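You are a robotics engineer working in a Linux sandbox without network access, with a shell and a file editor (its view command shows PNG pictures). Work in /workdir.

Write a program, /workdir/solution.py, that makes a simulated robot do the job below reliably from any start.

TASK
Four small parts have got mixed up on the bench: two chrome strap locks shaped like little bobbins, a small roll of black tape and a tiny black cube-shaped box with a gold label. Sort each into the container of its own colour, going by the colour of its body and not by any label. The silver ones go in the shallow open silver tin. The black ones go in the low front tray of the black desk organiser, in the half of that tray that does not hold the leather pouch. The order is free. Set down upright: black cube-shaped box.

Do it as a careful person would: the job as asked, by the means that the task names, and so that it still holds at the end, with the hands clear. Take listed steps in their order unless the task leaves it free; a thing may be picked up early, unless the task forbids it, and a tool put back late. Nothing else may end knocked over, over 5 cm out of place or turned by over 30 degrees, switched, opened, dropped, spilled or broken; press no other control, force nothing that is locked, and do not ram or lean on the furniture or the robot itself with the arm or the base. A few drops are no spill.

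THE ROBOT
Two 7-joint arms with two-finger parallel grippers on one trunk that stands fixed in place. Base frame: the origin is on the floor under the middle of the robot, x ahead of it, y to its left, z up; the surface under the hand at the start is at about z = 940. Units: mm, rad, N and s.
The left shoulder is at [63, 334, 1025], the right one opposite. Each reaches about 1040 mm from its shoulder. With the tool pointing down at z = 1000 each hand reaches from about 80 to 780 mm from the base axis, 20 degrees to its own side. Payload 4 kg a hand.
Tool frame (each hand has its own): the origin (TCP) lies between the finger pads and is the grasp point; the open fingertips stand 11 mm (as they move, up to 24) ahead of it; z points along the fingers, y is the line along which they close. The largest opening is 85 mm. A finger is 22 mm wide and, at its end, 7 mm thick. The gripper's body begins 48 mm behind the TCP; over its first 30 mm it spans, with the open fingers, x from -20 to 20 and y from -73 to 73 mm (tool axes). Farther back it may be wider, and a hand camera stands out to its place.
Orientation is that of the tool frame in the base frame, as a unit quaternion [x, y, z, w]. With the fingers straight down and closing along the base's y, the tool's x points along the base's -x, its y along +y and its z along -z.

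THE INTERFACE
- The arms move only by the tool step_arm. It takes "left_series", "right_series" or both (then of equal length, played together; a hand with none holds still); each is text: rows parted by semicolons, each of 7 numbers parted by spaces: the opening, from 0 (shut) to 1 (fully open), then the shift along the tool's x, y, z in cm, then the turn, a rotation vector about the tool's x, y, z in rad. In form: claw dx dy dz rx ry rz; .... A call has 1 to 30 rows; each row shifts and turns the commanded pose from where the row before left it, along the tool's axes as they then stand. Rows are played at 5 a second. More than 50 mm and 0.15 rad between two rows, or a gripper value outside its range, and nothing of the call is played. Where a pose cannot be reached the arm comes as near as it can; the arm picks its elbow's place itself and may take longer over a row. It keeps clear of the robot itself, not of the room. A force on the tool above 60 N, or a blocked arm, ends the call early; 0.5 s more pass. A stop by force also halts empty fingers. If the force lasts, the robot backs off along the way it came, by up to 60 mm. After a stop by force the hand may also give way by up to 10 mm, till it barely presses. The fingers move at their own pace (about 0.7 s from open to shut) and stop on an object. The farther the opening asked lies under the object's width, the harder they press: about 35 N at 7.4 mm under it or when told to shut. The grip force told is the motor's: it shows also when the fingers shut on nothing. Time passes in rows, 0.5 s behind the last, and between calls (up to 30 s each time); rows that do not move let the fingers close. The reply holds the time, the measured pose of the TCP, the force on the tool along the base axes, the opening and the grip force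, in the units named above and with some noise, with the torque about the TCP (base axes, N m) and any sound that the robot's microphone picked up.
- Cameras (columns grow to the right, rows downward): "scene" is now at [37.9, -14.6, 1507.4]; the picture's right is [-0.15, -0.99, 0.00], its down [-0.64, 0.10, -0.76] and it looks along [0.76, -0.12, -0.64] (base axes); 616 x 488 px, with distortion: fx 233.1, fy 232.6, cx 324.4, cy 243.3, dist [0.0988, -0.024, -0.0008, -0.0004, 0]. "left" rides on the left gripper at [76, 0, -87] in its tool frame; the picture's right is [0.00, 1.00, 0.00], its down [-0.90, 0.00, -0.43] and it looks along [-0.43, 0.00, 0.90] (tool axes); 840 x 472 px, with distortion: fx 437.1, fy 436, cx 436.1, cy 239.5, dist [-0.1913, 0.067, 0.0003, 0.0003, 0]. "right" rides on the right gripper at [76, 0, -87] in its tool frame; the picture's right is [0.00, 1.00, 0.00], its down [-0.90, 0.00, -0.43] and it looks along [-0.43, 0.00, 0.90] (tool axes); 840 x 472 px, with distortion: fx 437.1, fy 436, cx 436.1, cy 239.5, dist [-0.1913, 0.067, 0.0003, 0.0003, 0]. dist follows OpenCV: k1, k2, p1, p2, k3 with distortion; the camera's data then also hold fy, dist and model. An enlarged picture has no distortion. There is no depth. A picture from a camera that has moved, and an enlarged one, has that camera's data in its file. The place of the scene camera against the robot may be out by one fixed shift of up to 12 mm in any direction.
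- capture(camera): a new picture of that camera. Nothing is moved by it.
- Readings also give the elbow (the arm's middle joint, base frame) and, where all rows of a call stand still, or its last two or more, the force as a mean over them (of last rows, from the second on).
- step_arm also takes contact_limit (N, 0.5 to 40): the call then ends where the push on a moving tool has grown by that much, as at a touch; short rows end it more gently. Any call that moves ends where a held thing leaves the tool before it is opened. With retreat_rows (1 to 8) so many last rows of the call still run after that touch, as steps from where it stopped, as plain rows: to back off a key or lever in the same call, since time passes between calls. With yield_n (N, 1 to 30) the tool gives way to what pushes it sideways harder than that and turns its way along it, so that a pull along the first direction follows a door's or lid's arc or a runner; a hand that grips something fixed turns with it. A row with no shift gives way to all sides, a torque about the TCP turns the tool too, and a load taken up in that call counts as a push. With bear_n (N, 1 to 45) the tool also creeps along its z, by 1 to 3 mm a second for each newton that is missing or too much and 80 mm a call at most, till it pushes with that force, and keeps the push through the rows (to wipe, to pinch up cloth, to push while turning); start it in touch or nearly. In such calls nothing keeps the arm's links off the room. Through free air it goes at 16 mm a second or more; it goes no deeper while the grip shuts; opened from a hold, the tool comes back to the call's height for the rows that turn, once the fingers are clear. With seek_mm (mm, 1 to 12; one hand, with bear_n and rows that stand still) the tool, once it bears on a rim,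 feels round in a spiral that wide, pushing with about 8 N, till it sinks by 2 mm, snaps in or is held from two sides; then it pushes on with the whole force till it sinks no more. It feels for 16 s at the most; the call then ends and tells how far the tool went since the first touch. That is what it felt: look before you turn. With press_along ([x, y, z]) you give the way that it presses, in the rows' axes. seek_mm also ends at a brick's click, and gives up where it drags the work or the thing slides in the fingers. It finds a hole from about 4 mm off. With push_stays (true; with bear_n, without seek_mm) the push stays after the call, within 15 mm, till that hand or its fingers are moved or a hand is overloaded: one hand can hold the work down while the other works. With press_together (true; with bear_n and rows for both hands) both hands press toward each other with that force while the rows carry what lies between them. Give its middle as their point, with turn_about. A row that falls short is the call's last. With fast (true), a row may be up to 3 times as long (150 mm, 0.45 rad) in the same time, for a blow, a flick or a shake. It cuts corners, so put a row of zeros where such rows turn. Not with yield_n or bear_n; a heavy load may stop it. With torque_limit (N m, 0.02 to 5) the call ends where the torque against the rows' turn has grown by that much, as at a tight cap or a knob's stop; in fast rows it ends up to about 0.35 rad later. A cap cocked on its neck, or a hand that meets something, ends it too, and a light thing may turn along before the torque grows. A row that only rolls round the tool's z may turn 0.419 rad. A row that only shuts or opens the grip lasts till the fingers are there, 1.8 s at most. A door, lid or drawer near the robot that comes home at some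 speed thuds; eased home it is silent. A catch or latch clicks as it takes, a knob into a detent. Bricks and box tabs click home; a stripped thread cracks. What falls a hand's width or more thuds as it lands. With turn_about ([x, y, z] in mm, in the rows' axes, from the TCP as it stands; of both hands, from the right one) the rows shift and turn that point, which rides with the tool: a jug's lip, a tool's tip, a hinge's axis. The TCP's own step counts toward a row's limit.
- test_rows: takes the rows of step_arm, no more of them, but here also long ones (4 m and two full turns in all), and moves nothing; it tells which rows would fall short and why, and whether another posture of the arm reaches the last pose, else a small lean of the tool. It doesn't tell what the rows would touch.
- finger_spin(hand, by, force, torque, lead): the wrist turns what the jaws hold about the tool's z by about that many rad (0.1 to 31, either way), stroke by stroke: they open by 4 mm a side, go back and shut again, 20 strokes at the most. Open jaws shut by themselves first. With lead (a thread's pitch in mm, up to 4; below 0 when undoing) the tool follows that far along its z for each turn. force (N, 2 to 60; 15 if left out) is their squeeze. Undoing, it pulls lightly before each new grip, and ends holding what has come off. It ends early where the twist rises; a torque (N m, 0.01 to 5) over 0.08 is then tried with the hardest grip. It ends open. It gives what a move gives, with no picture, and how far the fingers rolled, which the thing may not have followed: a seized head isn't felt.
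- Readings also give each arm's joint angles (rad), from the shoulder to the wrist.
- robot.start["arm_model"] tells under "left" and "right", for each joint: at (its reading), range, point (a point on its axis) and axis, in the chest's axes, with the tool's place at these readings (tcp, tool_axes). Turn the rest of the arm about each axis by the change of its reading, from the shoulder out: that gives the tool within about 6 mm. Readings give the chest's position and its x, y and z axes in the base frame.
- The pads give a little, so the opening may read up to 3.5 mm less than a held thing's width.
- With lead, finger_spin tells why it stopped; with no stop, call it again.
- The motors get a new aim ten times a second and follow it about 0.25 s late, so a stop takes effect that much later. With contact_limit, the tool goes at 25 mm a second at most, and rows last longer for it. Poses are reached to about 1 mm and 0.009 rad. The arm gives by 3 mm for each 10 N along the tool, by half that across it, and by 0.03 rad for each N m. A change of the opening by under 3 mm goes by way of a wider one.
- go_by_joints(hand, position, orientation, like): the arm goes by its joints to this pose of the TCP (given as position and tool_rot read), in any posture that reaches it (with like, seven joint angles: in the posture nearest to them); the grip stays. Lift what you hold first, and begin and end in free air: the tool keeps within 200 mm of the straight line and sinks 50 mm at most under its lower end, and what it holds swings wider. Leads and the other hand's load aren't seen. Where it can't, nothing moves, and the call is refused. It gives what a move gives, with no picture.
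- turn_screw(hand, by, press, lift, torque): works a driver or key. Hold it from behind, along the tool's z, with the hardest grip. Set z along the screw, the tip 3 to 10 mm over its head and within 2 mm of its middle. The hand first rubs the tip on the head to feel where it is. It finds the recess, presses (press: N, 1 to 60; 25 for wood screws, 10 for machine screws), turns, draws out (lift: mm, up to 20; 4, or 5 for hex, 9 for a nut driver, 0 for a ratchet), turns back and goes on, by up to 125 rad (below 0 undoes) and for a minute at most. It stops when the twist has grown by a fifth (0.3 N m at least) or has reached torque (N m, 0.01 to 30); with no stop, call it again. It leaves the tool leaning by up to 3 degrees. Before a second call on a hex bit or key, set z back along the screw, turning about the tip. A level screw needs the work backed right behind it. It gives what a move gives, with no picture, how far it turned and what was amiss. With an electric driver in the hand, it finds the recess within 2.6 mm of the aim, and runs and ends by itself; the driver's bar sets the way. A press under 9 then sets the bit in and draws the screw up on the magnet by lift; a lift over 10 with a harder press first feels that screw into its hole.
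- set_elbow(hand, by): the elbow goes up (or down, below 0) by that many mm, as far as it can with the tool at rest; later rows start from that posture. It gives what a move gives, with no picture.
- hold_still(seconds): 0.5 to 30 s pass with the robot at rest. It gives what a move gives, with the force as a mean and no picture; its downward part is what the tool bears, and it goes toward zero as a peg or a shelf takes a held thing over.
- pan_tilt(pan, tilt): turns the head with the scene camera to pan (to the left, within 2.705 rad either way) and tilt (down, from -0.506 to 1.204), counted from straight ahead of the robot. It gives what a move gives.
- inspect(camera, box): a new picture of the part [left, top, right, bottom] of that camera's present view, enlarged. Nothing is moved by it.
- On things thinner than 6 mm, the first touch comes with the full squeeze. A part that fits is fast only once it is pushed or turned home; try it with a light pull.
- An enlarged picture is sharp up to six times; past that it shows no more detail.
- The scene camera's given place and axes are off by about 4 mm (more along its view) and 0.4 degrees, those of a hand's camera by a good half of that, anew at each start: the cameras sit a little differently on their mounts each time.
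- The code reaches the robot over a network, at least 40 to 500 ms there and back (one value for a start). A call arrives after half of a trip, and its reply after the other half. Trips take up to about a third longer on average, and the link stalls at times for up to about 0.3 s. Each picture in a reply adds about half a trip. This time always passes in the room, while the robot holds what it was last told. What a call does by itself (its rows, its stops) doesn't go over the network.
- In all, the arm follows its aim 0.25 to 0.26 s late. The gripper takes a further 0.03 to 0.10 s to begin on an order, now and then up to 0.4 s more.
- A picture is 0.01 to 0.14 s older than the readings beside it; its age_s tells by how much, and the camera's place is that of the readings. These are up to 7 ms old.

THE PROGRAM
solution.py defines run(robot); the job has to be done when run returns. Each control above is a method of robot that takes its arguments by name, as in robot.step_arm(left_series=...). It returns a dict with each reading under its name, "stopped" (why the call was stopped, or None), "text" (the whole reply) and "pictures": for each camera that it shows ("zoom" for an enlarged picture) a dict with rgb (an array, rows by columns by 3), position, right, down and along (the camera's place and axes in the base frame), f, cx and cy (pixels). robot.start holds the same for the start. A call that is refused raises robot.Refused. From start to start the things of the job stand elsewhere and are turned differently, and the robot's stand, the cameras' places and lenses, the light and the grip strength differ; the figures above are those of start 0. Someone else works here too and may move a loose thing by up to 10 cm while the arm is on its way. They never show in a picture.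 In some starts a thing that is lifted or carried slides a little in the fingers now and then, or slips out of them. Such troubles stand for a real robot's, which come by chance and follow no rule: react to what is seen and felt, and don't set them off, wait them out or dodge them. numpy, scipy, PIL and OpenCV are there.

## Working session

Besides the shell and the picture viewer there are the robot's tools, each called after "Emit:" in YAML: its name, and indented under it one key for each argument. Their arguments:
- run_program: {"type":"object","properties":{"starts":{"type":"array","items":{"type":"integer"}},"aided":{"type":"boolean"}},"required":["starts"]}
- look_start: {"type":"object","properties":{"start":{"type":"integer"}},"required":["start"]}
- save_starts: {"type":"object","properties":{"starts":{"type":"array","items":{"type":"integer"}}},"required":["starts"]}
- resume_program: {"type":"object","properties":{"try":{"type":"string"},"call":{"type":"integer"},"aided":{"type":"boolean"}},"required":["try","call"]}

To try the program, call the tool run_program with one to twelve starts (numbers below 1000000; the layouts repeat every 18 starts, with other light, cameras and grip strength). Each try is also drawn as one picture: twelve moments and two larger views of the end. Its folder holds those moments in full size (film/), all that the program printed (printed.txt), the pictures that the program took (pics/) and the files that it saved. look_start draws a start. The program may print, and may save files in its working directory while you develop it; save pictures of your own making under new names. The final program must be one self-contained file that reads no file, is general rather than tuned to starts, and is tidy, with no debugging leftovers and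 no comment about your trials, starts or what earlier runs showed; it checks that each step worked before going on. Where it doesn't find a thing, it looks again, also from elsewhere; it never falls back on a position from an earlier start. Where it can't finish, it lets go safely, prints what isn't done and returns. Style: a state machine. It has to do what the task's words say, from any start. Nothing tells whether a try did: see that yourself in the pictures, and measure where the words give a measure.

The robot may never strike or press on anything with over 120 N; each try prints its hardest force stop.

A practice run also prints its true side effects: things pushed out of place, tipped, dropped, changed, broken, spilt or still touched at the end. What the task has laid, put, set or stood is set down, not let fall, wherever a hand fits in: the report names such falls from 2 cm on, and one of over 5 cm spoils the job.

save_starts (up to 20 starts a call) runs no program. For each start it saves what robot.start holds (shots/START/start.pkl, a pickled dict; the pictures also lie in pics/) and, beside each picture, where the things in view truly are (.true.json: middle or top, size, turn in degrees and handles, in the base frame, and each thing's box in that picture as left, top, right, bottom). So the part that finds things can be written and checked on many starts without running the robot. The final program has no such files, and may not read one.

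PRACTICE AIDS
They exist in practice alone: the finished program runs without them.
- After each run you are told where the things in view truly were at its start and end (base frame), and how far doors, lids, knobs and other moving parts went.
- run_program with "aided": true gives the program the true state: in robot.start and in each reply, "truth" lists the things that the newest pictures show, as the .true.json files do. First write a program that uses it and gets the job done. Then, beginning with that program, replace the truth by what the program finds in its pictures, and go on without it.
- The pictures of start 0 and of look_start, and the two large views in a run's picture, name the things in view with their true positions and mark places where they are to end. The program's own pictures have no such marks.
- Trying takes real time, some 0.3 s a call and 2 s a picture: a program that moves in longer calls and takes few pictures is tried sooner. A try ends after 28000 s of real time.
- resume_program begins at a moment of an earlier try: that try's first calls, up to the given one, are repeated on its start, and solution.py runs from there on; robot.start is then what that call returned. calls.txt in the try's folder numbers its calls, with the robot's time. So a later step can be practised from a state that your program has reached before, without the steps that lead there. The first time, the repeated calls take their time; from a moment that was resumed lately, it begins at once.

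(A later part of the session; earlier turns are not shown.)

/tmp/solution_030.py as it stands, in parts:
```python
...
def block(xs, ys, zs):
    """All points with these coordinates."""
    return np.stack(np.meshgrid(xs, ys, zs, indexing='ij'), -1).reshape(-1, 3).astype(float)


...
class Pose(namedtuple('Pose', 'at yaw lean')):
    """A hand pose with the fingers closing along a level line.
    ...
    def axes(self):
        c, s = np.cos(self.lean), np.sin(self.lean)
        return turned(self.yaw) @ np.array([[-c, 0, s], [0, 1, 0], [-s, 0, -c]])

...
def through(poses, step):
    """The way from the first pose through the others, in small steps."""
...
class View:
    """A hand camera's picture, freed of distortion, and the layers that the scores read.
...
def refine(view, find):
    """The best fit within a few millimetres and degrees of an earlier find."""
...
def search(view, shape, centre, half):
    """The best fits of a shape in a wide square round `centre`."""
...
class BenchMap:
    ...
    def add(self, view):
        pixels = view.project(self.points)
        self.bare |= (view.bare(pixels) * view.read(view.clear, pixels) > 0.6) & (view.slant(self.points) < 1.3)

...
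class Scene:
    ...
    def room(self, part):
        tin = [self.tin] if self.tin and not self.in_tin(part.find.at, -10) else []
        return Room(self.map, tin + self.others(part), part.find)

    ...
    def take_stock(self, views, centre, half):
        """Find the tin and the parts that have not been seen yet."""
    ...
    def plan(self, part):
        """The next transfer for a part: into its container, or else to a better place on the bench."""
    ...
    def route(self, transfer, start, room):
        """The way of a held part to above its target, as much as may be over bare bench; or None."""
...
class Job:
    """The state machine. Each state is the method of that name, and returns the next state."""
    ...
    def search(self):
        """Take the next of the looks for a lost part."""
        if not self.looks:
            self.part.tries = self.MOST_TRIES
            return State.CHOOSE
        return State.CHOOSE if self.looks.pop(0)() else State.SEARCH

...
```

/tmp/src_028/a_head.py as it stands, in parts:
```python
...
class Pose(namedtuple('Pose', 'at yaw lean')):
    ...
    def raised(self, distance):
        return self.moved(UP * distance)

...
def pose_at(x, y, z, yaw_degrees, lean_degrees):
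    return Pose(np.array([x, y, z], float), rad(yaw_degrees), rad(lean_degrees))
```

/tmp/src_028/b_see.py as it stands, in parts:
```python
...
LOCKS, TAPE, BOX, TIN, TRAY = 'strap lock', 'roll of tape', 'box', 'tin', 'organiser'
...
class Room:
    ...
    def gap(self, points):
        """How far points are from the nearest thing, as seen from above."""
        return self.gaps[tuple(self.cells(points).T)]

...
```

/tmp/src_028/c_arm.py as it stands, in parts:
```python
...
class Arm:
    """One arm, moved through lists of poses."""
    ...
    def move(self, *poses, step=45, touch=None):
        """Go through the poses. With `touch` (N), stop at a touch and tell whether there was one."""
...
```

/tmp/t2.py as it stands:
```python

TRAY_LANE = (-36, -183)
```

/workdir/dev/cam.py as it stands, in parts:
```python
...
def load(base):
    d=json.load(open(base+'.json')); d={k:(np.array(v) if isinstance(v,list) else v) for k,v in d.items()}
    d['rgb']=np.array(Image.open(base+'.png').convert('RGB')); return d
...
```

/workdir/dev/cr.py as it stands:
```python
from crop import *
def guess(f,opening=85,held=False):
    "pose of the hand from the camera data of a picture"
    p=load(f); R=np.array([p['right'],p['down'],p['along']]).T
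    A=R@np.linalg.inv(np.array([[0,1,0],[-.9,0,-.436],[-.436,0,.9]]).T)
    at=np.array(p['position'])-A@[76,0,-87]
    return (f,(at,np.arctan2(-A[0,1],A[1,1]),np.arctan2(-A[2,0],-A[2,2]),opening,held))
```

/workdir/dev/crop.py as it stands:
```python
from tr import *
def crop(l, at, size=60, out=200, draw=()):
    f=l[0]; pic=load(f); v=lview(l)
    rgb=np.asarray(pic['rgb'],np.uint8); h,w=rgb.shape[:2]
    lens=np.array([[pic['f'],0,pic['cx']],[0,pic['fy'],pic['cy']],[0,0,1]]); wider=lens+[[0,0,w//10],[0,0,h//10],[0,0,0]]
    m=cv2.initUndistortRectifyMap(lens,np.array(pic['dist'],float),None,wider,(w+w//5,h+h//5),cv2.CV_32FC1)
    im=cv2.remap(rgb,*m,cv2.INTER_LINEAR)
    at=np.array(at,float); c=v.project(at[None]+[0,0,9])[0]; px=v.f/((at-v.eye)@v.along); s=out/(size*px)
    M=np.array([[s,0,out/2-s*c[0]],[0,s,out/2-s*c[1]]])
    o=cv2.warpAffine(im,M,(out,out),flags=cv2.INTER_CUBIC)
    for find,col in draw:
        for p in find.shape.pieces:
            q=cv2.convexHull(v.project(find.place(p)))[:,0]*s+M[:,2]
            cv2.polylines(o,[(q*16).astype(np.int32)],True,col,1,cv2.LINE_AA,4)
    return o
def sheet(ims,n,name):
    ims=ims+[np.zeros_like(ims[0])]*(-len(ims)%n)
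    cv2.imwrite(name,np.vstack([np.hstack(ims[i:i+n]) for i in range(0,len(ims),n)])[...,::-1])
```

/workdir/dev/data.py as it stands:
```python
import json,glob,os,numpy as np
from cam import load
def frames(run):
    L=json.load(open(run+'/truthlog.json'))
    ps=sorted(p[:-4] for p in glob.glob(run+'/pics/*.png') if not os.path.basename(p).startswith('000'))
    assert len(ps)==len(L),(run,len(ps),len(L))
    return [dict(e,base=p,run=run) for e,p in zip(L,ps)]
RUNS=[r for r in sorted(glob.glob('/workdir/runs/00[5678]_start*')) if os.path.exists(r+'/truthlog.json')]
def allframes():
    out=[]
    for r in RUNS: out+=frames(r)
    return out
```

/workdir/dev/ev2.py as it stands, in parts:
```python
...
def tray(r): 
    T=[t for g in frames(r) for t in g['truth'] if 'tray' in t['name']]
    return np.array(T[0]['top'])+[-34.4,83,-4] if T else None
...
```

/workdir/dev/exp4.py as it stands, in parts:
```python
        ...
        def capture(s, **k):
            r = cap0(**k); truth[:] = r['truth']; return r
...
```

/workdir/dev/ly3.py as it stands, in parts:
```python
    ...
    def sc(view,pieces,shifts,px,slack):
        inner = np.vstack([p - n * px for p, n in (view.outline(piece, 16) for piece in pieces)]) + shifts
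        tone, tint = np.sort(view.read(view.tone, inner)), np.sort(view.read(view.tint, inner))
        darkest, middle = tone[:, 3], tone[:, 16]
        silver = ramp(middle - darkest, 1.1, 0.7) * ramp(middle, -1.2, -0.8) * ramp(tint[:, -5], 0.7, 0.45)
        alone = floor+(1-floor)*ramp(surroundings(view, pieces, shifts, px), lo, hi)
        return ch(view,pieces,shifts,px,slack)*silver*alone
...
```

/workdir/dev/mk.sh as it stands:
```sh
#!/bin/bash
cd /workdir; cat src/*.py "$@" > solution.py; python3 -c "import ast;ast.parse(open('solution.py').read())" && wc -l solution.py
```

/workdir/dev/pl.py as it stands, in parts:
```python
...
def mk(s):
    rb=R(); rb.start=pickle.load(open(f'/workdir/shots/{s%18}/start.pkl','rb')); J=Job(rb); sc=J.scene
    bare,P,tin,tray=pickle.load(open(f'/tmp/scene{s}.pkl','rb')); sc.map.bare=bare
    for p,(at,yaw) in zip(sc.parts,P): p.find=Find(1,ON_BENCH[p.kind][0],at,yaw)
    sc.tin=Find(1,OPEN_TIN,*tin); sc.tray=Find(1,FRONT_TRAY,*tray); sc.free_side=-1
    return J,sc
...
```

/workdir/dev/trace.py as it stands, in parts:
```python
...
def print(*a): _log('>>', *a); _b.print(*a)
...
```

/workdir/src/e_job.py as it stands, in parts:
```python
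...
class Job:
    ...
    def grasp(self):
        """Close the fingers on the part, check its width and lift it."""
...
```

Emit:
run_program:
  starts: [159]

```text
start 159: the program ran to its end; ended at 168 s after 79 calls; force stops 0; side effects: none; picture: runs/031_start159/film.png
truly, at the start (base frame, mm): chrome strap lock middle [439.0, -156.0, 952.0], turned 11.0 degrees; pick tin middle [818.0, -269.0, 950.0], turned 103.0 degrees; chrome strap lock middle [471.0, -299.0, 952.0], turned -176.0 degrees; roll of black tape middle [355.0, -359.0, 949.0], turned 20.0 degrees; organiser front tray top [816.0, 210.0, 944.0], turned 0.0 degrees; black shim box middle [520.0, -270.0, 959.0], turned 0.0 degrees; fourth string fine tuner middle [449.0, 85.0, 1010.0], turned to -0.0 degrees (shut -900.0, open 900.0); second string fine tuner middle [470.0, 82.0, 1010.0], turned to -0.0 degrees (shut -900.0, open 900.0); third string fine tuner middle [460.0, 84.0, 1010.0], turned to -0.0 degrees (shut -900.0, open 900.0); first string fine tuner middle [481.0, 81.0, 1011.0], turned to -0.0 degrees (shut -900.0, open 900.0); fifth string fine tuner middle [439.0, 86.0, 1010.0], turned to -0.0 degrees (shut -900.0, open 900.0); sixth string fine tuner middle [428.0, 87.0, 1010.0], turned to -0.0 degrees (shut -900.0, open 900.0); seventh string fine tuner middle [418.0, 88.0, 1011.0], turned to -0.0 degrees (shut -900.0, open 900.0); floating bridge middle [451.0, 107.0, 1002.0], turned to 0.0 degrees (shut 0.0, open 11.0); tremolo arm middle [556.0, 122.0, 1040.0], turned to 0.1 degrees (shut 0.0, open -100.0); guitar volume knob middle [535.0, 114.0, 1009.0], turned to 0.0 degrees (shut 0.0, open 300.0)
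truly, at the end (base frame, mm): chrome strap lock middle [820.0, -287.0, 956.0], turned -2.0 degrees; pick tin middle [818.0, -269.0, 950.0], turned 103.0 degrees; chrome strap lock middle [812.0, -253.0, 956.0], turned -165.0 degrees; roll of black tape middle [815.0, 243.0, 957.0], turned 48.0 degrees; organiser front tray top [816.0, 210.0, 944.0], turned 0.0 degrees; black shim box middle [816.0, 186.0, 967.0], turned 0.0 degrees; third string middle [486.0, 443.0, 1055.0], slid to -0.0 (shut 0.0, open 3.0); high b string middle [494.0, 442.0, 1055.0], slid to -0.0 (shut 0.0, open 3.0); fourth string middle [477.0, 443.0, 1055.0], slid to -0.0 (shut 0.0, open 3.0); high e string middle [503.0, 441.0, 1055.0], slid to -0.0 (shut 0.0, open 3.0); fifth string middle [468.0, 444.0, 1055.0], slid to -0.0 (shut 0.0, open 3.0); low e string middle [460.0, 444.0, 1055.0], slid to -0.0 (shut 0.0, open 3.0); low b string middle [451.0, 445.0, 1055.0], slid to -0.0 (shut 0.0, open 3.0); electric guitar middle [477.0, 496.0, 1024.0], turned -4.0 degrees; rubber work mat middle [494.0, 341.0, 941.0], turned 0.0 degrees; tremolo arm middle [556.0, 122.0, 1040.0], turned to 0.1 degrees (shut 0.0, open -100.0)
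truly, parts that move: fourth string fine tuner turns from -900 (shut) to 900 (open) degrees: -0 at the start, -0 to -0 on the way, -0 at the end; second string fine tuner turns from -900 (shut) to 900 (open) degrees: -0 at the start, -0 to -0 on the way, -0 at the end; third string fine tuner turns from -900 (shut) to 900 (open) degrees: -0 at the start, -0 to -0 on the way, -0 at the end; first string fine tuner turns from -900 (shut) to 900 (open) degrees: -0 at the start, -0 to -0 on the way, -0 at the end; fifth string fine tuner turns from -900 (shut) to 900 (open) degrees: -0 at the start, -0 to -0 on the way, -0 at the end; sixth string fine tuner turns from -900 (shut) to 900 (open) degrees: -0 at the start, -0 to -0 on the way, -0 at the end; seventh string fine tuner turns from -900 (shut) to 900 (open) degrees: -0 at the start, -0 to -0 on the way, -0 at the end; floating bridge turns from 0 (shut) to 11 (open) degrees: 0 at the start, 0 to 0 on the way, 0 at the end
All four parts are in their containers.
```

```bash
cd /workdir; grep -A3 "^CARRY" runs/031_start159/log.txt | tail -4 | cut -c1-170; dev/mk.sh dev/trace.py /tmp/t2.py
```

```text
CARRY
    move left t=151.0 goal [ 733  187 1037] y-1 l30 at [ 730  187 1037] y-1 l30 w 31.7 g 27.1 F [0.7, 0.1, -1.2] q [ 0.01  0.62 -0.47  1.22  0.56  0.9   2.56] 
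SET_DOWN
    move left t=156.7 goal [805 186 995] y-1 l30 at [805 186 996] y-1 l30 w 31.7 g 26.8 F [0.6, -0.4, -0.8] q [ 0.05  0.83 -0.45  0.96  0.58  0.94  2.63] 
1361 solution.py
```

Emit:
run_program:
  starts: [159]

```text
start 159: the program ran to its end; ended at 167 s after 81 calls; force stops 0; side effects: none; picture: runs/032_start159/film.png
truly, at the start (base frame, mm): chrome strap lock middle [439.0, -156.0, 952.0], turned 11.0 degrees; pick tin middle [818.0, -269.0, 950.0], turned 103.0 degrees; chrome strap lock middle [471.0, -299.0, 952.0], turned -176.0 degrees; roll of black tape middle [355.0, -359.0, 949.0], turned 20.0 degrees; organiser front tray top [816.0, 210.0, 944.0], turned 0.0 degrees; black shim box middle [520.0, -270.0, 959.0], turned 0.0 degrees; fourth string fine tuner middle [449.0, 85.0, 1010.0], turned to -0.0 degrees (shut -900.0, open 900.0); second string fine tuner middle [470.0, 82.0, 1010.0], turned to -0.0 degrees (shut -900.0, open 900.0); third string fine tuner middle [460.0, 84.0, 1010.0], turned to -0.0 degrees (shut -900.0, open 900.0); first string fine tuner middle [481.0, 81.0, 1011.0], turned to -0.0 degrees (shut -900.0, open 900.0); fifth string fine tuner middle [439.0, 86.0, 1010.0], turned to -0.0 degrees (shut -900.0, open 900.0); sixth string fine tuner middle [428.0, 87.0, 1010.0], turned to -0.0 degrees (shut -900.0, open 900.0); seventh string fine tuner middle [418.0, 88.0, 1011.0], turned to -0.0 degrees (shut -900.0, open 900.0); floating bridge middle [451.0, 107.0, 1002.0], turned to 0.0 degrees (shut 0.0, open 11.0); tremolo arm middle [556.0, 122.0, 1040.0], turned to 0.1 degrees (shut 0.0, open -100.0); guitar volume knob middle [535.0, 114.0, 1009.0], turned to 0.0 degrees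 (shut 0.0, open 300.0)
truly, at the end (base frame, mm): chrome strap lock middle [821.0, -288.0, 956.0], turned -4.0 degrees; pick tin middle [818.0, -269.0, 950.0], turned 103.0 degrees; chrome strap lock middle [813.0, -254.0, 956.0], turned -167.0 degrees; roll of black tape middle [815.0, 243.0, 957.0], turned 49.0 degrees; organiser front tray top [816.0, 210.0, 944.0], turned 0.0 degrees; black shim box middle [814.0, 187.0, 967.0], turned 0.0 degrees; third string middle [486.0, 443.0, 1055.0], slid to -0.0 (shut 0.0, open 3.0); high b string middle [494.0, 442.0, 1055.0], slid to -0.0 (shut 0.0, open 3.0); fourth string middle [477.0, 443.0, 1055.0], slid to -0.0 (shut 0.0, open 3.0); high e string middle [503.0, 441.0, 1055.0], slid to -0.0 (shut 0.0, open 3.0); fifth string middle [468.0, 444.0, 1055.0], slid to -0.0 (shut 0.0, open 3.0); low e string middle [460.0, 444.0, 1055.0], slid to -0.0 (shut 0.0, open 3.0); low b string middle [451.0, 445.0, 1055.0], slid to -0.0 (shut 0.0, open 3.0); electric guitar middle [477.0, 496.0, 1024.0], turned -4.0 degrees; rubber work mat middle [494.0, 341.0, 941.0], turned 0.0 degrees; tremolo arm middle [556.0, 122.0, 1040.0], turned to 0.1 degrees (shut 0.0, open -100.0)
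truly, parts that move: fourth string fine tuner turns from -900 (shut) to 900 (open) degrees: -0 at the start, -0 to -0 on the way, -0 at the end; second string fine tuner turns from -900 (shut) to 900 (open) degrees: -0 at the start, -0 to -0 on the way, -0 at the end; third string fine tuner turns from -900 (shut) to 900 (open) degrees: -0 at the start, -0 to -0 on the way, -0 at the end; first string fine tuner turns from -900 (shut) to 900 (open) degrees: -0 at the start, -0 to -0 on the way, -0 at the end; fifth string fine tuner turns from -900 (shut) to 900 (open) degrees: -0 at the start, -0 to -0 on the way, -0 at the end; sixth string fine tuner turns from -900 (shut) to 900 (open) degrees: -0 at the start, -0 to -0 on the way, -0 at the end; seventh string fine tuner turns from -900 (shut) to 900 (open) degrees: -0 at the start, -0 to -0 on the way, -0 at the end; floating bridge turns from 0 (shut) to 11 (open) degrees: 0 at the start, 0 to 0 on the way, 0 at the end
All four parts are in their containers.
```

```bash
cd /workdir; grep -A3 "^CARRY" runs/032_start159/log.txt | tail -4 | cut -c1-170; dev/mk.sh; tail -3 solution.py
```

```text
CARRY
    move left t=150.0 goal [ 735  187 1037] y-0 l20 at [ 734  188 1038] y-0 l20 w 32.0 g 27.8 F [-0.6, 0.1, -1.0] q [ 0.04  0.75 -0.49  0.91  0.48  1.23  2.69] 
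SET_DOWN
    move left t=155.6 goal [807 186 995] y-0 l30 at [807 186 994] y-0 l30 w 32.0 g 27.3 F [-0.5, 0.2, -0.1] q [ 0.06  0.84 -0.44  0.95  0.57  0.94  2.63] 
1314 solution.py

def run(robot):
    Job(robot).run()
```

```bash
cd /workdir; head -12 dev/evn.py; cat > /tmp/q159.py <<'E'
import sys,glob,pickle,importlib.util; sys.path.insert(0,'/workdir/dev')
import numpy as np
from cr import guess,load
spec=importlib.util.spec_from_file_location('S','/tmp/solution_030.py'); S=importlib.util.module_from_spec(spec); spec.loader.exec_module(S)
class R: start=pickle.load(open('/workdir/shots/15/start.pkl','rb'))
J=S.Job(R); sc=J.scene
V={}
for f in sorted(glob.glob('/workdir/runs/030_start159/pics/*.png'))[3:]:
    n=f.split('/')[-1][:3]; _,(at,y,l,_,_)=guess(f[:-4]); V[n]=S.View(load(f[:-4]),S.Pose(at,y,l),60,False)
tr=S.refine(V['005'],S.search(V['002'],S.FRONT_TRAY,*J.TRAY_AREA)[0]); sc.tray,sc.free_side=tr,-1; print(tr.at,tr.yaw)
for n in V:
    if n<='066': sc.map.add(V[n])
sc.take_stock([V[n] for n in ('009','011','013','016')],*J.BENCH_AREA)
for p in sc.parts[:2]: p.find=p.find._replace(at=sc.tin.at); p.done=True
A=np.array([493,106,1030.]);B=np.array([622,152,1060.]); rod=np.linspace(A,B,30)
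for p in sc.parts[2:]:
    T=sc.plan(p); r=sc.route(T,T.lifted,sc.room(p))
    print(p.kind,[(q.at.round(),np.degrees([q.yaw,q.lean]).round()) for q in [T.lifted,*r]],len(S.through([T.lifted,*r],30)))
    best=min(((np.linalg.norm(rod-c,axis=1).min(),tuple(c.round()),tuple(q.at.round())) for q in S.through([T.lifted,*r],5) for c in q.at+S.block([76],(-40,0,40),[-87])@q.axes.T))
    print('  camera nearest',np.round(best[0]),np.array(best[1:]))
    p.find=T.target; p.done=True
    for n in ('080','083','085'): sc.map.add(V[n])
E
python3 /tmp/q159.py; for r in 030 031 032; do awk 'NR>=56{printf "%s:%.1f ", $1, $2-p} {p=$2}' runs/${r}_start159/calls.txt; echo; done
```

```text
import sys,time,importlib.util,os
from data import *
from cam import load
import cv2; cv2.setNumThreads(1)
src=''.join(open('/workdir/src/'+n).read() for n in sorted(os.listdir('/workdir/src')) if n.endswith('.py'))
exec(src)
np.set_printoptions(suppress=True,precision=2,linewidth=200)
def view(f):
    at,yaw,lean,w=f['pose']; held=f['tag'].startswith(('held','tin','before','over')) and f['tag']!='tin after'
    return View(load(f['base']),Pose(np.array(at),yaw,lean),min(w,85),held)
NAMES={LOCKS:'chrome strap lock',TAPE:'roll of black tape',BOX:'black shim box',TIN:'pick tin'}
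[777.4 288.8 940. ] -0.009075712110370516
56:1.4 57:1.8 58:6.4 59:5.3 60:2.7 61:1.3 62:1.5 63:1.4 64:0.4 65:4.8 66:0.3 67:1.7 68:0.3 69:2.5 70:1.4 71:2.0 72:5.2 73:5.2 74:2.6 75:1.1 76:1.7 77:1.7 78:0.3 79:3.3 
56:1.4 57:1.8 58:6.0 59:5.7 60:2.9 61:1.2 62:1.6 63:1.4 64:0.3 65:4.8 66:0.3 67:1.8 68:0.3 69:2.7 70:1.5 71:1.8 72:4.7 73:5.7 74:2.8 75:1.2 76:1.7 77:2.0 78:0.3 79:3.3 
56:1.2 57:1.4 58:1.9 59:6.0 60:5.6 61:3.0 62:1.2 63:1.7 64:1.3 65:0.4 66:4.8 67:0.4 68:1.7 69:0.3 70:2.8 71:1.0 72:1.4 73:1.8 74:5.0 75:5.6 76:3.0 77:1.2 78:1.6 79:1.9 80:0.4 81:3.4 Traceback (most recent call last):
  File "/tmp/q159.py", line 14, in <module>
    for p in sc.parts[:2]: p.find=p.find._replace(at=sc.tin.at); p.done=True
                                                     ^^^^^^^^^
AttributeError: 'NoneType' object has no attribute 'at'
```

```bash
cd /workdir; sed -i "s|^for p in sc.parts\[:2\]: .*|sc.tin=sc.tin or S.Find(1,S.OPEN_TIN,np.array([818,-269,940.]),1.8)\nfor p in sc.parts[:2]: p.find=p.find._replace(at=sc.tin.at); p.done=True|" /tmp/q159.py; python3 /tmp/q159.py; grep -E "^  tin|SURVEY|tray" runs/031_start159/log.txt | cut -c1-260; sed -n 12,22p runs/030_start159/calls.txt | tr '\n' ';'
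```

```text
[777.4 288.8 940. ] -0.009075712110370516
roll of tape [(array([ 332., -349., 1023.]), array([-30.,  20.])), (array([ 580.,  -81., 1026.]), array([-15.,  20.])), (array([ 747.,  106., 1029.]), array([-1., 20.])), (array([ 749.,  242., 1029.]), array([-1., 20.]))] 27
  camera nearest 33.0 [[ 637.  137. 1085.]
 [ 738.   95. 1029.]]
box [(array([ 478., -273., 1031.]), array([ 1., 30.])), (array([ 730.,  -83., 1034.]), array([ 0., 30.])), (array([ 743.,  106., 1037.]), array([-1., 30.])), (array([ 744.,  186., 1037.]), array([-1., 30.]))] 21
  camera nearest 19.0 [[ 634.  152. 1074.]
 [ 743.  111. 1037.]]
  tray organiser 0.52 [777.6 289.6 940. ] -1 -1.0
SURVEY
  tin tin 0.65 [ 814.6 -270.   940. ] -79 | strap lock 0.55 [ 470.5 -303.1  940. ] 0 False | strap lock 0.56 [ 436.3 -158.8  940. ] 0 False | roll of tape 0.80 [ 352.6 -360.6  940. ] 0 False | box 0.78 [ 518.4 -272.   940. ] 1 False cpu 17
12 21.1 s step_arm;13 21.5 s capture;14 40.8 s step_arm;15 41.1 s capture;16 42.8 s step_arm;17 43.1 s capture;18 45.9 s step_arm;19 47.4 s step_arm;20 49.2 s step_arm;21 53.2 s step_arm;22 53.5 s capture;
```

```bash
cd /workdir; cat > solution.py <<'E'
def run(robot):
    for cam in ('scene', 'left'):
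        t = robot.capture(camera=cam).get('truth') or []
        t = t.get('things', t) if isinstance(t, dict) else t
        print(cam, [x.get('now') for x in t if isinstance(x, dict) and 'tremolo' in x.get('name', '')])
E
```

```text
(no output)
```

Emit:
resume_program:
  try: "030_start159"
  call: 71
  aided: true

```text
start 159: the program ran to its end; ended at 148 s after 2 calls; force stops 0; side effects: shim box is still touched; shim box lid is still touched; picture: runs/033_start159/film.png
truly, at the start (base frame, mm): chrome strap lock middle [439.0, -156.0, 952.0], turned 11.0 degrees; pick tin middle [818.0, -269.0, 950.0], turned 103.0 degrees; chrome strap lock middle [471.0, -299.0, 952.0], turned -176.0 degrees; roll of black tape middle [355.0, -359.0, 949.0], turned 20.0 degrees; organiser front tray top [816.0, 210.0, 944.0], turned 0.0 degrees; black shim box middle [520.0, -270.0, 959.0], turned 0.0 degrees; fourth string fine tuner middle [449.0, 85.0, 1010.0], turned to -0.0 degrees (shut -900.0, open 900.0); second string fine tuner middle [470.0, 82.0, 1010.0], turned to -0.0 degrees (shut -900.0, open 900.0); third string fine tuner middle [460.0, 84.0, 1010.0], turned to -0.0 degrees (shut -900.0, open 900.0); first string fine tuner middle [481.0, 81.0, 1011.0], turned to -0.0 degrees (shut -900.0, open 900.0); fifth string fine tuner middle [439.0, 86.0, 1010.0], turned to -0.0 degrees (shut -900.0, open 900.0); sixth string fine tuner middle [428.0, 87.0, 1010.0], turned to -0.0 degrees (shut -900.0, open 900.0); seventh string fine tuner middle [418.0, 88.0, 1011.0], turned to -0.0 degrees (shut -900.0, open 900.0); floating bridge middle [451.0, 107.0, 1002.0], turned to 0.0 degrees (shut 0.0, open 11.0); tremolo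 arm middle [556.0, 122.0, 1040.0], turned to 0.1 degrees (shut 0.0, open -100.0); guitar volume knob middle [535.0, 114.0, 1009.0], turned to 0.0 degrees (shut 0.0, open 300.0)
truly, at the end (base frame, mm): chrome strap lock middle [812.0, -254.0, 956.0], turned 16.0 degrees; pick tin middle [818.0, -269.0, 950.0], turned 103.0 degrees; chrome strap lock middle [819.0, -289.0, 956.0], turned 153.0 degrees; roll of black tape middle [813.0, 242.0, 957.0], turned 49.0 degrees; organiser front tray top [816.0, 210.0, 944.0], turned 0.0 degrees; black shim box middle [486.0, -270.0, 1016.0], turned -1.0 degrees; black shim box lid middle [486.0, -270.0, 1038.0], turned -1.0 degrees; purple block battery middle [580.0, -170.0, 948.0], turned 20.0 degrees; red lead plug middle [580.0, -358.0, 947.0], turned 0.0 degrees; blue bench tuner middle [698.0, -235.0, 958.0], turned -90.0 degrees; ribbed cream cloth middle [449.0, -22.0, 949.0], its own corners [[390.0, 20.0, 956.0], [528.0, -14.0, 947.0], [506.0, -76.0, 945.0], [370.0, -25.0, 946.0]], 92% lying open; tuner battery lid middle [735.0, -235.0, 978.0], turned to -0.0 degrees (shut 0.0, open 110.0); pale green cloth middle [342.0, -9.0, 949.0], its own corners [[354.0, 29.0, 945.0], [390.0, -2.0, 965.0], [334.0, -60.0, 943.0], [290.0, -14.0, 946.0]], 98% lying open; tremolo arm middle [556.0, 122.0, 1040.0], turned to 0.1 degrees (shut 0.0, open -100.0); black lead plug middle [821.0, -464.0, 1162.0], turned -90.0 degrees; amplifier gain knob middle [823.0, -507.0, 1161.0], turned to 150.0 degrees (shut 0.0, open 300.0)
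truly, parts that move: fourth string fine tuner turns from -900 (shut) to 900 (open) degrees: -0 at the start, -0 to -0 on the way, -0 at the end; second string fine tuner turns from -900 (shut) to 900 (open) degrees: -0 at the start, -0 to -0 on the way, -0 at the end; third string fine tuner turns from -900 (shut) to 900 (open) degrees: -0 at the start, -0 to -0 on the way, -0 at the end; first string fine tuner turns from -900 (shut) to 900 (open) degrees: -0 at the start, -0 to -0 on the way, -0 at the end; fifth string fine tuner turns from -900 (shut) to 900 (open) degrees: -0 at the start, -0 to -0 on the way, -0 at the end; sixth string fine tuner turns from -900 (shut) to 900 (open) degrees: -0 at the start, -0 to -0 on the way, -0 at the end; seventh string fine tuner turns from -900 (shut) to 900 (open) degrees: -0 at the start, -0 to -0 on the way, -0 at the end; floating bridge turns from 0 (shut) to 11 (open) degrees: 0 at the start, 0 to 0 on the way, 0 at the end
scene []
left []
```

Emit:
resume_program:
  try: "030_start159"
  call: 72
  aided: true

```text
start 159: the program ran to its end; ended at 154 s after 2 calls; force stops 0; side effects: shim box is still touched; shim box lid is still touched; picture: runs/034_start159/film.png
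truly, at the start (base frame, mm): chrome strap lock middle [439.0, -156.0, 952.0], turned 11.0 degrees; pick tin middle [818.0, -269.0, 950.0], turned 103.0 degrees; chrome strap lock middle [471.0, -299.0, 952.0], turned -176.0 degrees; roll of black tape middle [355.0, -359.0, 949.0], turned 20.0 degrees; organiser front tray top [816.0, 210.0, 944.0], turned 0.0 degrees; black shim box middle [520.0, -270.0, 959.0], turned 0.0 degrees; fourth string fine tuner middle [449.0, 85.0, 1010.0], turned to -0.0 degrees (shut -900.0, open 900.0); second string fine tuner middle [470.0, 82.0, 1010.0], turned to -0.0 degrees (shut -900.0, open 900.0); third string fine tuner middle [460.0, 84.0, 1010.0], turned to -0.0 degrees (shut -900.0, open 900.0); first string fine tuner middle [481.0, 81.0, 1011.0], turned to -0.0 degrees (shut -900.0, open 900.0); fifth string fine tuner middle [439.0, 86.0, 1010.0], turned to -0.0 degrees (shut -900.0, open 900.0); sixth string fine tuner middle [428.0, 87.0, 1010.0], turned to -0.0 degrees (shut -900.0, open 900.0); seventh string fine tuner middle [418.0, 88.0, 1011.0], turned to -0.0 degrees (shut -900.0, open 900.0); floating bridge middle [451.0, 107.0, 1002.0], turned to 0.0 degrees (shut 0.0, open 11.0); tremolo arm middle [556.0, 122.0, 1040.0], turned to 0.1 degrees (shut 0.0, open -100.0); guitar volume knob middle [535.0, 114.0, 1009.0], turned to 0.0 degrees (shut 0.0, open 300.0)
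truly, at the end (base frame, mm): chrome strap lock middle [812.0, -254.0, 956.0], turned 16.0 degrees; pick tin middle [818.0, -269.0, 950.0], turned 103.0 degrees; chrome strap lock middle [819.0, -289.0, 956.0], turned 153.0 degrees; roll of black tape middle [813.0, 242.0, 957.0], turned 49.0 degrees; organiser front tray top [816.0, 210.0, 944.0], turned 0.0 degrees; black shim box middle [754.0, 186.0, 1020.0], turned 0.0 degrees; black shim box lid middle [754.0, 186.0, 1041.0], turned -1.0 degrees; bronze hex key middle [762.0, 284.0, 966.0], turned -128.0 degrees; black pliers middle [745.0, 106.0, 945.0], turned -90.0 degrees; pliers handle middle [767.0, 98.0, 945.0], turned to -0.0 degrees (shut 0.0, open 25.0); small clear bag middle [764.0, 290.0, 945.0], turned 0.0 degrees; black cross screwdriver middle [709.0, 285.0, 954.0], turned 78.0 degrees; black desk organiser middle [856.0, 293.0, 1053.0], turned 0.0 degrees; blue lead plug middle [812.0, 42.0, 947.0], turned 0.0 degrees; black fret polishing stick middle [874.0, 338.0, 1030.0], turned 90.0 degrees; tremolo arm middle [555.0, 124.0, 1041.0], turned to 2.0 degrees (shut 0.0, open -100.0)
truly, parts that move: fourth string fine tuner turns from -900 (shut) to 900 (open) degrees: -0 at the start, -0 to -0 on the way, -0 at the end; second string fine tuner turns from -900 (shut) to 900 (open) degrees: -0 at the start, -0 to -0 on the way, -0 at the end; third string fine tuner turns from -900 (shut) to 900 (open) degrees: -0 at the start, -0 to -0 on the way, -0 at the end; first string fine tuner turns from -900 (shut) to 900 (open) degrees: -0 at the start, -0 to -0 on the way, -0 at the end; fifth string fine tuner turns from -900 (shut) to 900 (open) degrees: -0 at the start, -0 to -0 on the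 way, -0 at the end; sixth string fine tuner turns from -900 (shut) to 900 (open) degrees: -0 at the start, -0 to -0 on the way, -0 at the end; seventh string fine tuner turns from -900 (shut) to 900 (open) degrees: -0 at the start, -0 to -0 on the way, -0 at the end; floating bridge turns from 0 (shut) to 11 (open) degrees: 0 at the start, 0 to 0 on the way, 0 at the end
scene [2.0]
left [2.0]
```

```bash
cd /workdir; cp solution.py /tmp/probe.py; dev/mk.sh
```

```text
1314 solution.py
```

```bash
cd /workdir; cat src/*.py > solution.py; cat >> solution.py <<'E'


def run(robot):
    import pickle
    robot.start['arm_model'] = pickle.loads(MODEL)
    arm = Arm(robot, 'left', None, None)
    arm.opening = 21
    for lean, x, z in ((20, 745, 1037), (20, 735, 1027), (20, 745, 1024), (30, 745, 1041), (30, 745, 1033)):
        a, b = pose_at(x, 20, z, 0, lean), pose_at(x, 186, z, 0, lean)
        arm.move(a.raised(30), a, step=30)
        arm.move(b, step=20)
        arm.move(b.raised(30), step=20)
        t = robot.capture(camera='scene').get('truth') or []
        t = t.get('things', t) if isinstance(t, dict) else t
        print(lean, x, z, [k.get('now') for k in t if 'tremolo' in k.get('name', '')])
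E
python3 - <<'E'
import pickle
m=pickle.load(open('/workdir/shots/15/start.pkl','rb'))['arm_model']
open('/workdir/solution.py','a').write(f'\nMODEL = {pickle.dumps(m)!r}\n')
E
```

```text
(no output)
```

Emit:
resume_program:
  try: "030_start159"
  call: 71
  aided: true

```text
start 159: the program ran to its end; ended at 186 s after 20 calls; force stops 0; side effects: tremolo arm was changed; shim box is still touched; shim box lid is still touched; picture: runs/035_start159/film.png
truly, at the start (base frame, mm): chrome strap lock middle [439.0, -156.0, 952.0], turned 11.0 degrees; pick tin middle [818.0, -269.0, 950.0], turned 103.0 degrees; chrome strap lock middle [471.0, -299.0, 952.0], turned -176.0 degrees; roll of black tape middle [355.0, -359.0, 949.0], turned 20.0 degrees; organiser front tray top [816.0, 210.0, 944.0], turned 0.0 degrees; black shim box middle [520.0, -270.0, 959.0], turned 0.0 degrees; fourth string fine tuner middle [449.0, 85.0, 1010.0], turned to -0.0 degrees (shut -900.0, open 900.0); second string fine tuner middle [470.0, 82.0, 1010.0], turned to -0.0 degrees (shut -900.0, open 900.0); third string fine tuner middle [460.0, 84.0, 1010.0], turned to -0.0 degrees (shut -900.0, open 900.0); first string fine tuner middle [481.0, 81.0, 1011.0], turned to -0.0 degrees (shut -900.0, open 900.0); fifth string fine tuner middle [439.0, 86.0, 1010.0], turned to -0.0 degrees (shut -900.0, open 900.0); sixth string fine tuner middle [428.0, 87.0, 1010.0], turned to -0.0 degrees (shut -900.0, open 900.0); seventh string fine tuner middle [418.0, 88.0, 1011.0], turned to -0.0 degrees (shut -900.0, open 900.0); floating bridge middle [451.0, 107.0, 1002.0], turned to 0.0 degrees (shut 0.0, open 11.0); tremolo arm middle [556.0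, 122.0, 1040.0], turned to 0.1 degrees (shut 0.0, open -100.0); guitar volume knob middle [535.0, 114.0, 1009.0], turned to 0.0 degrees (shut 0.0, open 300.0)
truly, at the end (base frame, mm): chrome strap lock middle [812.0, -254.0, 956.0], turned 16.0 degrees; pick tin middle [818.0, -269.0, 950.0], turned 103.0 degrees; chrome strap lock middle [819.0, -289.0, 956.0], turned 153.0 degrees; organiser front tray top [816.0, 210.0, 944.0], turned 0.0 degrees; black shim box middle [752.0, 185.0, 1045.0], turned 0.0 degrees; black shim box lid middle [753.0, 185.0, 1067.0], turned 0.0 degrees; bronze hex key middle [762.0, 284.0, 966.0], turned -128.0 degrees; black pliers middle [745.0, 106.0, 945.0], turned -90.0 degrees; pliers handle middle [767.0, 98.0, 945.0], turned to -0.0 degrees (shut 0.0, open 25.0); black cross screwdriver middle [709.0, 285.0, 954.0], turned 78.0 degrees; black desk organiser middle [856.0, 293.0, 1053.0], turned 0.0 degrees; tremolo arm middle [552.0, 131.0, 1042.0], turned to 8.6 degrees (shut 0.0, open -100.0); black fret polishing stick middle [874.0, 338.0, 1030.0], turned 90.0 degrees; blue lead plug middle [812.0, 42.0, 947.0], turned 0.0 degrees; guitar tone knob middle [569.0, 68.0, 1004.0], turned to 300.0 degrees (shut 0.0, open 300.0); guitar volume knob middle [535.0, 114.0, 1009.0], turned to 0.0 degrees (shut 0.0, open 300.0)
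truly, parts that move: fourth string fine tuner turns from -900 (shut) to 900 (open) degrees: -0 at the start, -0 to -0 on the way, -0 at the end; second string fine tuner turns from -900 (shut) to 900 (open) degrees: -0 at the start, -0 to -0 on the way, -0 at the end; third string fine tuner turns from -900 (shut) to 900 (open) degrees: -0 at the start, -0 to -0 on the way, -0 at the end; first string fine tuner turns from -900 (shut) to 900 (open) degrees: -0 at the start, -0 to -0 on the way, -0 at the end; fifth string fine tuner turns from -900 (shut) to 900 (open) degrees: -0 at the start, -0 to -0 on the way, -0 at the end; sixth string fine tuner turns from -900 (shut) to 900 (open) degrees: -0 at the start, -0 to -0 on the way, -0 at the end; seventh string fine tuner turns from -900 (shut) to 900 (open) degrees: -0 at the start, -0 to -0 on the way, -0 at the end; floating bridge turns from 0 (shut) to 11 (open) degrees: 0 at the start, 0 to 0 on the way, 0 at the end
20 745 1037 [0.1]
20 735 1027 [0.1]
20 745 1024 [0.1]
30 745 1041 [0.1]
30 745 1033 [8.6]
```

```bash
cd /workdir; dev/mk.sh; diff /tmp/solution_030.py solution.py
```

```text
1314 solution.py
706a707
> LANE_LEAN = rad(20)                         # at most, so that the hand's camera passes high over the guitar
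954c955,956
<             ending = [gate.moved(self.tray.place([x, y, FLOOR[TRAY]]) - transfer.target.at)
---
>             steep = gate._replace(lean=min(gate.lean, LANE_LEAN))
>             ending = [steep.moved(self.tray.place([x, y, FLOOR[TRAY]]) - transfer.target.at)
```

```bash
cd /workdir/dev; cat pl2.py | cut -c1-260; head -5 /tmp/plans_after3.txt | cut -c1-200
```

```text
from pl import *
from multiprocessing import Pool
def job(s):
    J,sc=mk(s); o=f'{s:2d}'; t0=time.time()
    for p in sc.parts:
        t=sc.plan(p)
        if not t: o+=' | NONE'; continue
        rt=sc.route(t,t.lifted,sc.room(p))
        o+=f" | {t.arm.side[0]} {str(t.goal)[:3]} y{np.degrees(t.grasp.yaw):.0f}>{np.degrees(t.release.yaw):.0f} l{np.degrees(t.grasp.lean):.0f}"
        if t.goal==TIN: o+=f" p{sc._pinch(t.target,t.release.yaw,12):.1f}"
        else: o+=f" v{rt[0].at[:2].round()}"
        p.find=t.target; p.done=True
    return o+f' {time.time()-t0:.1f}s'
if __name__=='__main__':
    J,sc=mk(0); print([J.right.reaches(p) for p in sum(J.BENCH_LOOKOUTS,())],[J.left.reaches(p) for p in J.TRAY_LOOKOUTS])
    for o in Pool(2).map(job,range(18)): print(o)
[True, True, True, True, True, True, True, True, True] [True, True, True]
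 0 | r tin y0>0 l8 p0.1 | r tin y0>0 l0 p0.1 | l org y0>-0 l14 v[623. -52.] | l org y0>-0 l14 v[699.  10.] 1.3s
 1 | r tin y-15>-15 l0 p0.1 | r tin y-15>-15 l0 p0.1 | l org y0>-0 l14 v[ 405. -135.] | l org y0>-0 l18 v[644. -82.] 1.3s
 2 | r tin y0>0 l8 p0.1 | r tin y-60>0 l16 p0.1 | l org y0>-0 l14 v[601. -79.] | l org y0>-0 l22 v[692. -40.] 1.0s
 3 | r tin y-45>-15 l0 p0.1 | r tin y-30>-15 l0 p0.1 | l org y-30>0 l17 v[ 452. -151.] | l org y0>0 l22 v[492. -81.] 1.5s
```

```bash
cd /workdir/dev; cat > pl3.py <<'E'
from pl import *
from multiprocessing import Pool
def near(sc,poses):
    rod=sc.tray.at+np.linspace([-290,-184,90],[-161,-138,120],30)
    return min(np.linalg.norm(rod-c,axis=1).min() for q in through(poses,8) for c in q.at+block([76],(-40,0,40),[-87])@q.axes.T)
def job(s):
    rng=np.random.default_rng(s); J,sc=mk(s); o=f'{s:2d}'
    for p in sc.parts:
        f0=p.find; res=[]
        for k in range(6 if p.goal==TRAY else 1):
            if k:
                p.find=f0; room=sc.room(p)
                while True:
                    at=f0.at+np.r_[rng.uniform(-70,70,2),0]
                    if room.gap(at)>f0.shape.radius+8 and at[0]>sc.map.front+30: break
                p.find=f0._replace(at=at)
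            t=sc.plan(p)
            if not t: res.append('NONE'); continue
            if not k: t0=t
            rt=sc.route(t,t.lifted,sc.room(p))
            res.append(f"{near(sc,[t.grasp,t.lifted,*rt,t.gate,t.release]):.0f}{'r'*(t.goal is None)}")
        o+=f' | l{np.degrees(t0.grasp.lean):.0f} '+' '.join(res); p.find=t0.target; p.done=True
    return o
if __name__=='__main__':
    for o in Pool(2).map(job,range(18)): print(o)
E
timeout 550 python3 pl3.py
```

```text
 0 | l8 141 | l0 153 | l14 52 52 44 52 52 52 | l14 58 43 49 49 49 58
 1 | l0 152 | l0 168 | l14 46 39 46 46 53 46 | l18 49 54 49 49 39 58
 2 | l8 184 | l16 162 | l14 51 50 51 42 49 44 | l22 44 49 49 43 298r 42
 3 | l0 138 | l0 193 | l17 41 41 35 280r 277r 41 | l22 40 46 53 213r 53 40
 4 | l0 163 | l0 182 | l14 53 53 52 52 51 52 | l18 46 46 59 41 54 55
 5 | l8 221 | l8 193 | l14 47 47 50 47 47 48 | l14 58 53 44 55 53 43
 6 | l16 198 | l16 173 | l17 45 45 44 44 44 45 | l22 41 41 41 300r 41 41
 7 | l0 175 | l0 142 | l14 49 49 48 48 48 48 | l22 42 265r 246r 54 54 40
 8 | l0 147 | l0 179 | l14 49 49 49 48 48 48 | l14 54 56 58 53 58 41
 9 | l0 300 | l8 283 | l14 50 51 45 51 47 52 | l14 58 44 58 55 58 55
10 | l16 144 | l16 193 | l14 48 48 48 36 49 47 | l14 58 58 56 54 54 54
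11 | l8 147 | l8 169 | l14 48 49 48 47 49 48 | l14 53 53 40 41 46 53
12 | l8 188 | l16 197 | l20 39 40 38 40 40 40 | l22 42 43 43 42 42 41
13 | l16 172 | l16 134 | l14 50 50 49 51 49 52 | l14 59 57 58 59 58 57
14 | l0 195 | l8 179 | l14 50 53 51 51 50 51 | l14 58 54 54 46 58 58
15 | l24 153 | l24 359 | l20 36 38 278r 38 37 38 | l30 41 44 42 42 41 41
16 | l24 183 | l24 302 | l20 39 39 39 38 39 40 | l22 45 45 42 44 44 41
17 | l8 164 | l8 188 | l14 49 48 49 50 50 48 | l14 54 46 55 54 53 54
```

```bash
cd /workdir; dev/mk.sh; tail -3 solution.py; grep -ciE "trace|pickle|truth|open\(" solution.py; awk 'length>120' solution.py | wc -l; md5sum solution.py
```

```text
1314 solution.py

def run(robot):
    Job(robot).run()
0
0
f3e4bb9f1b33719f684e09608e8fde81  solution.py
```

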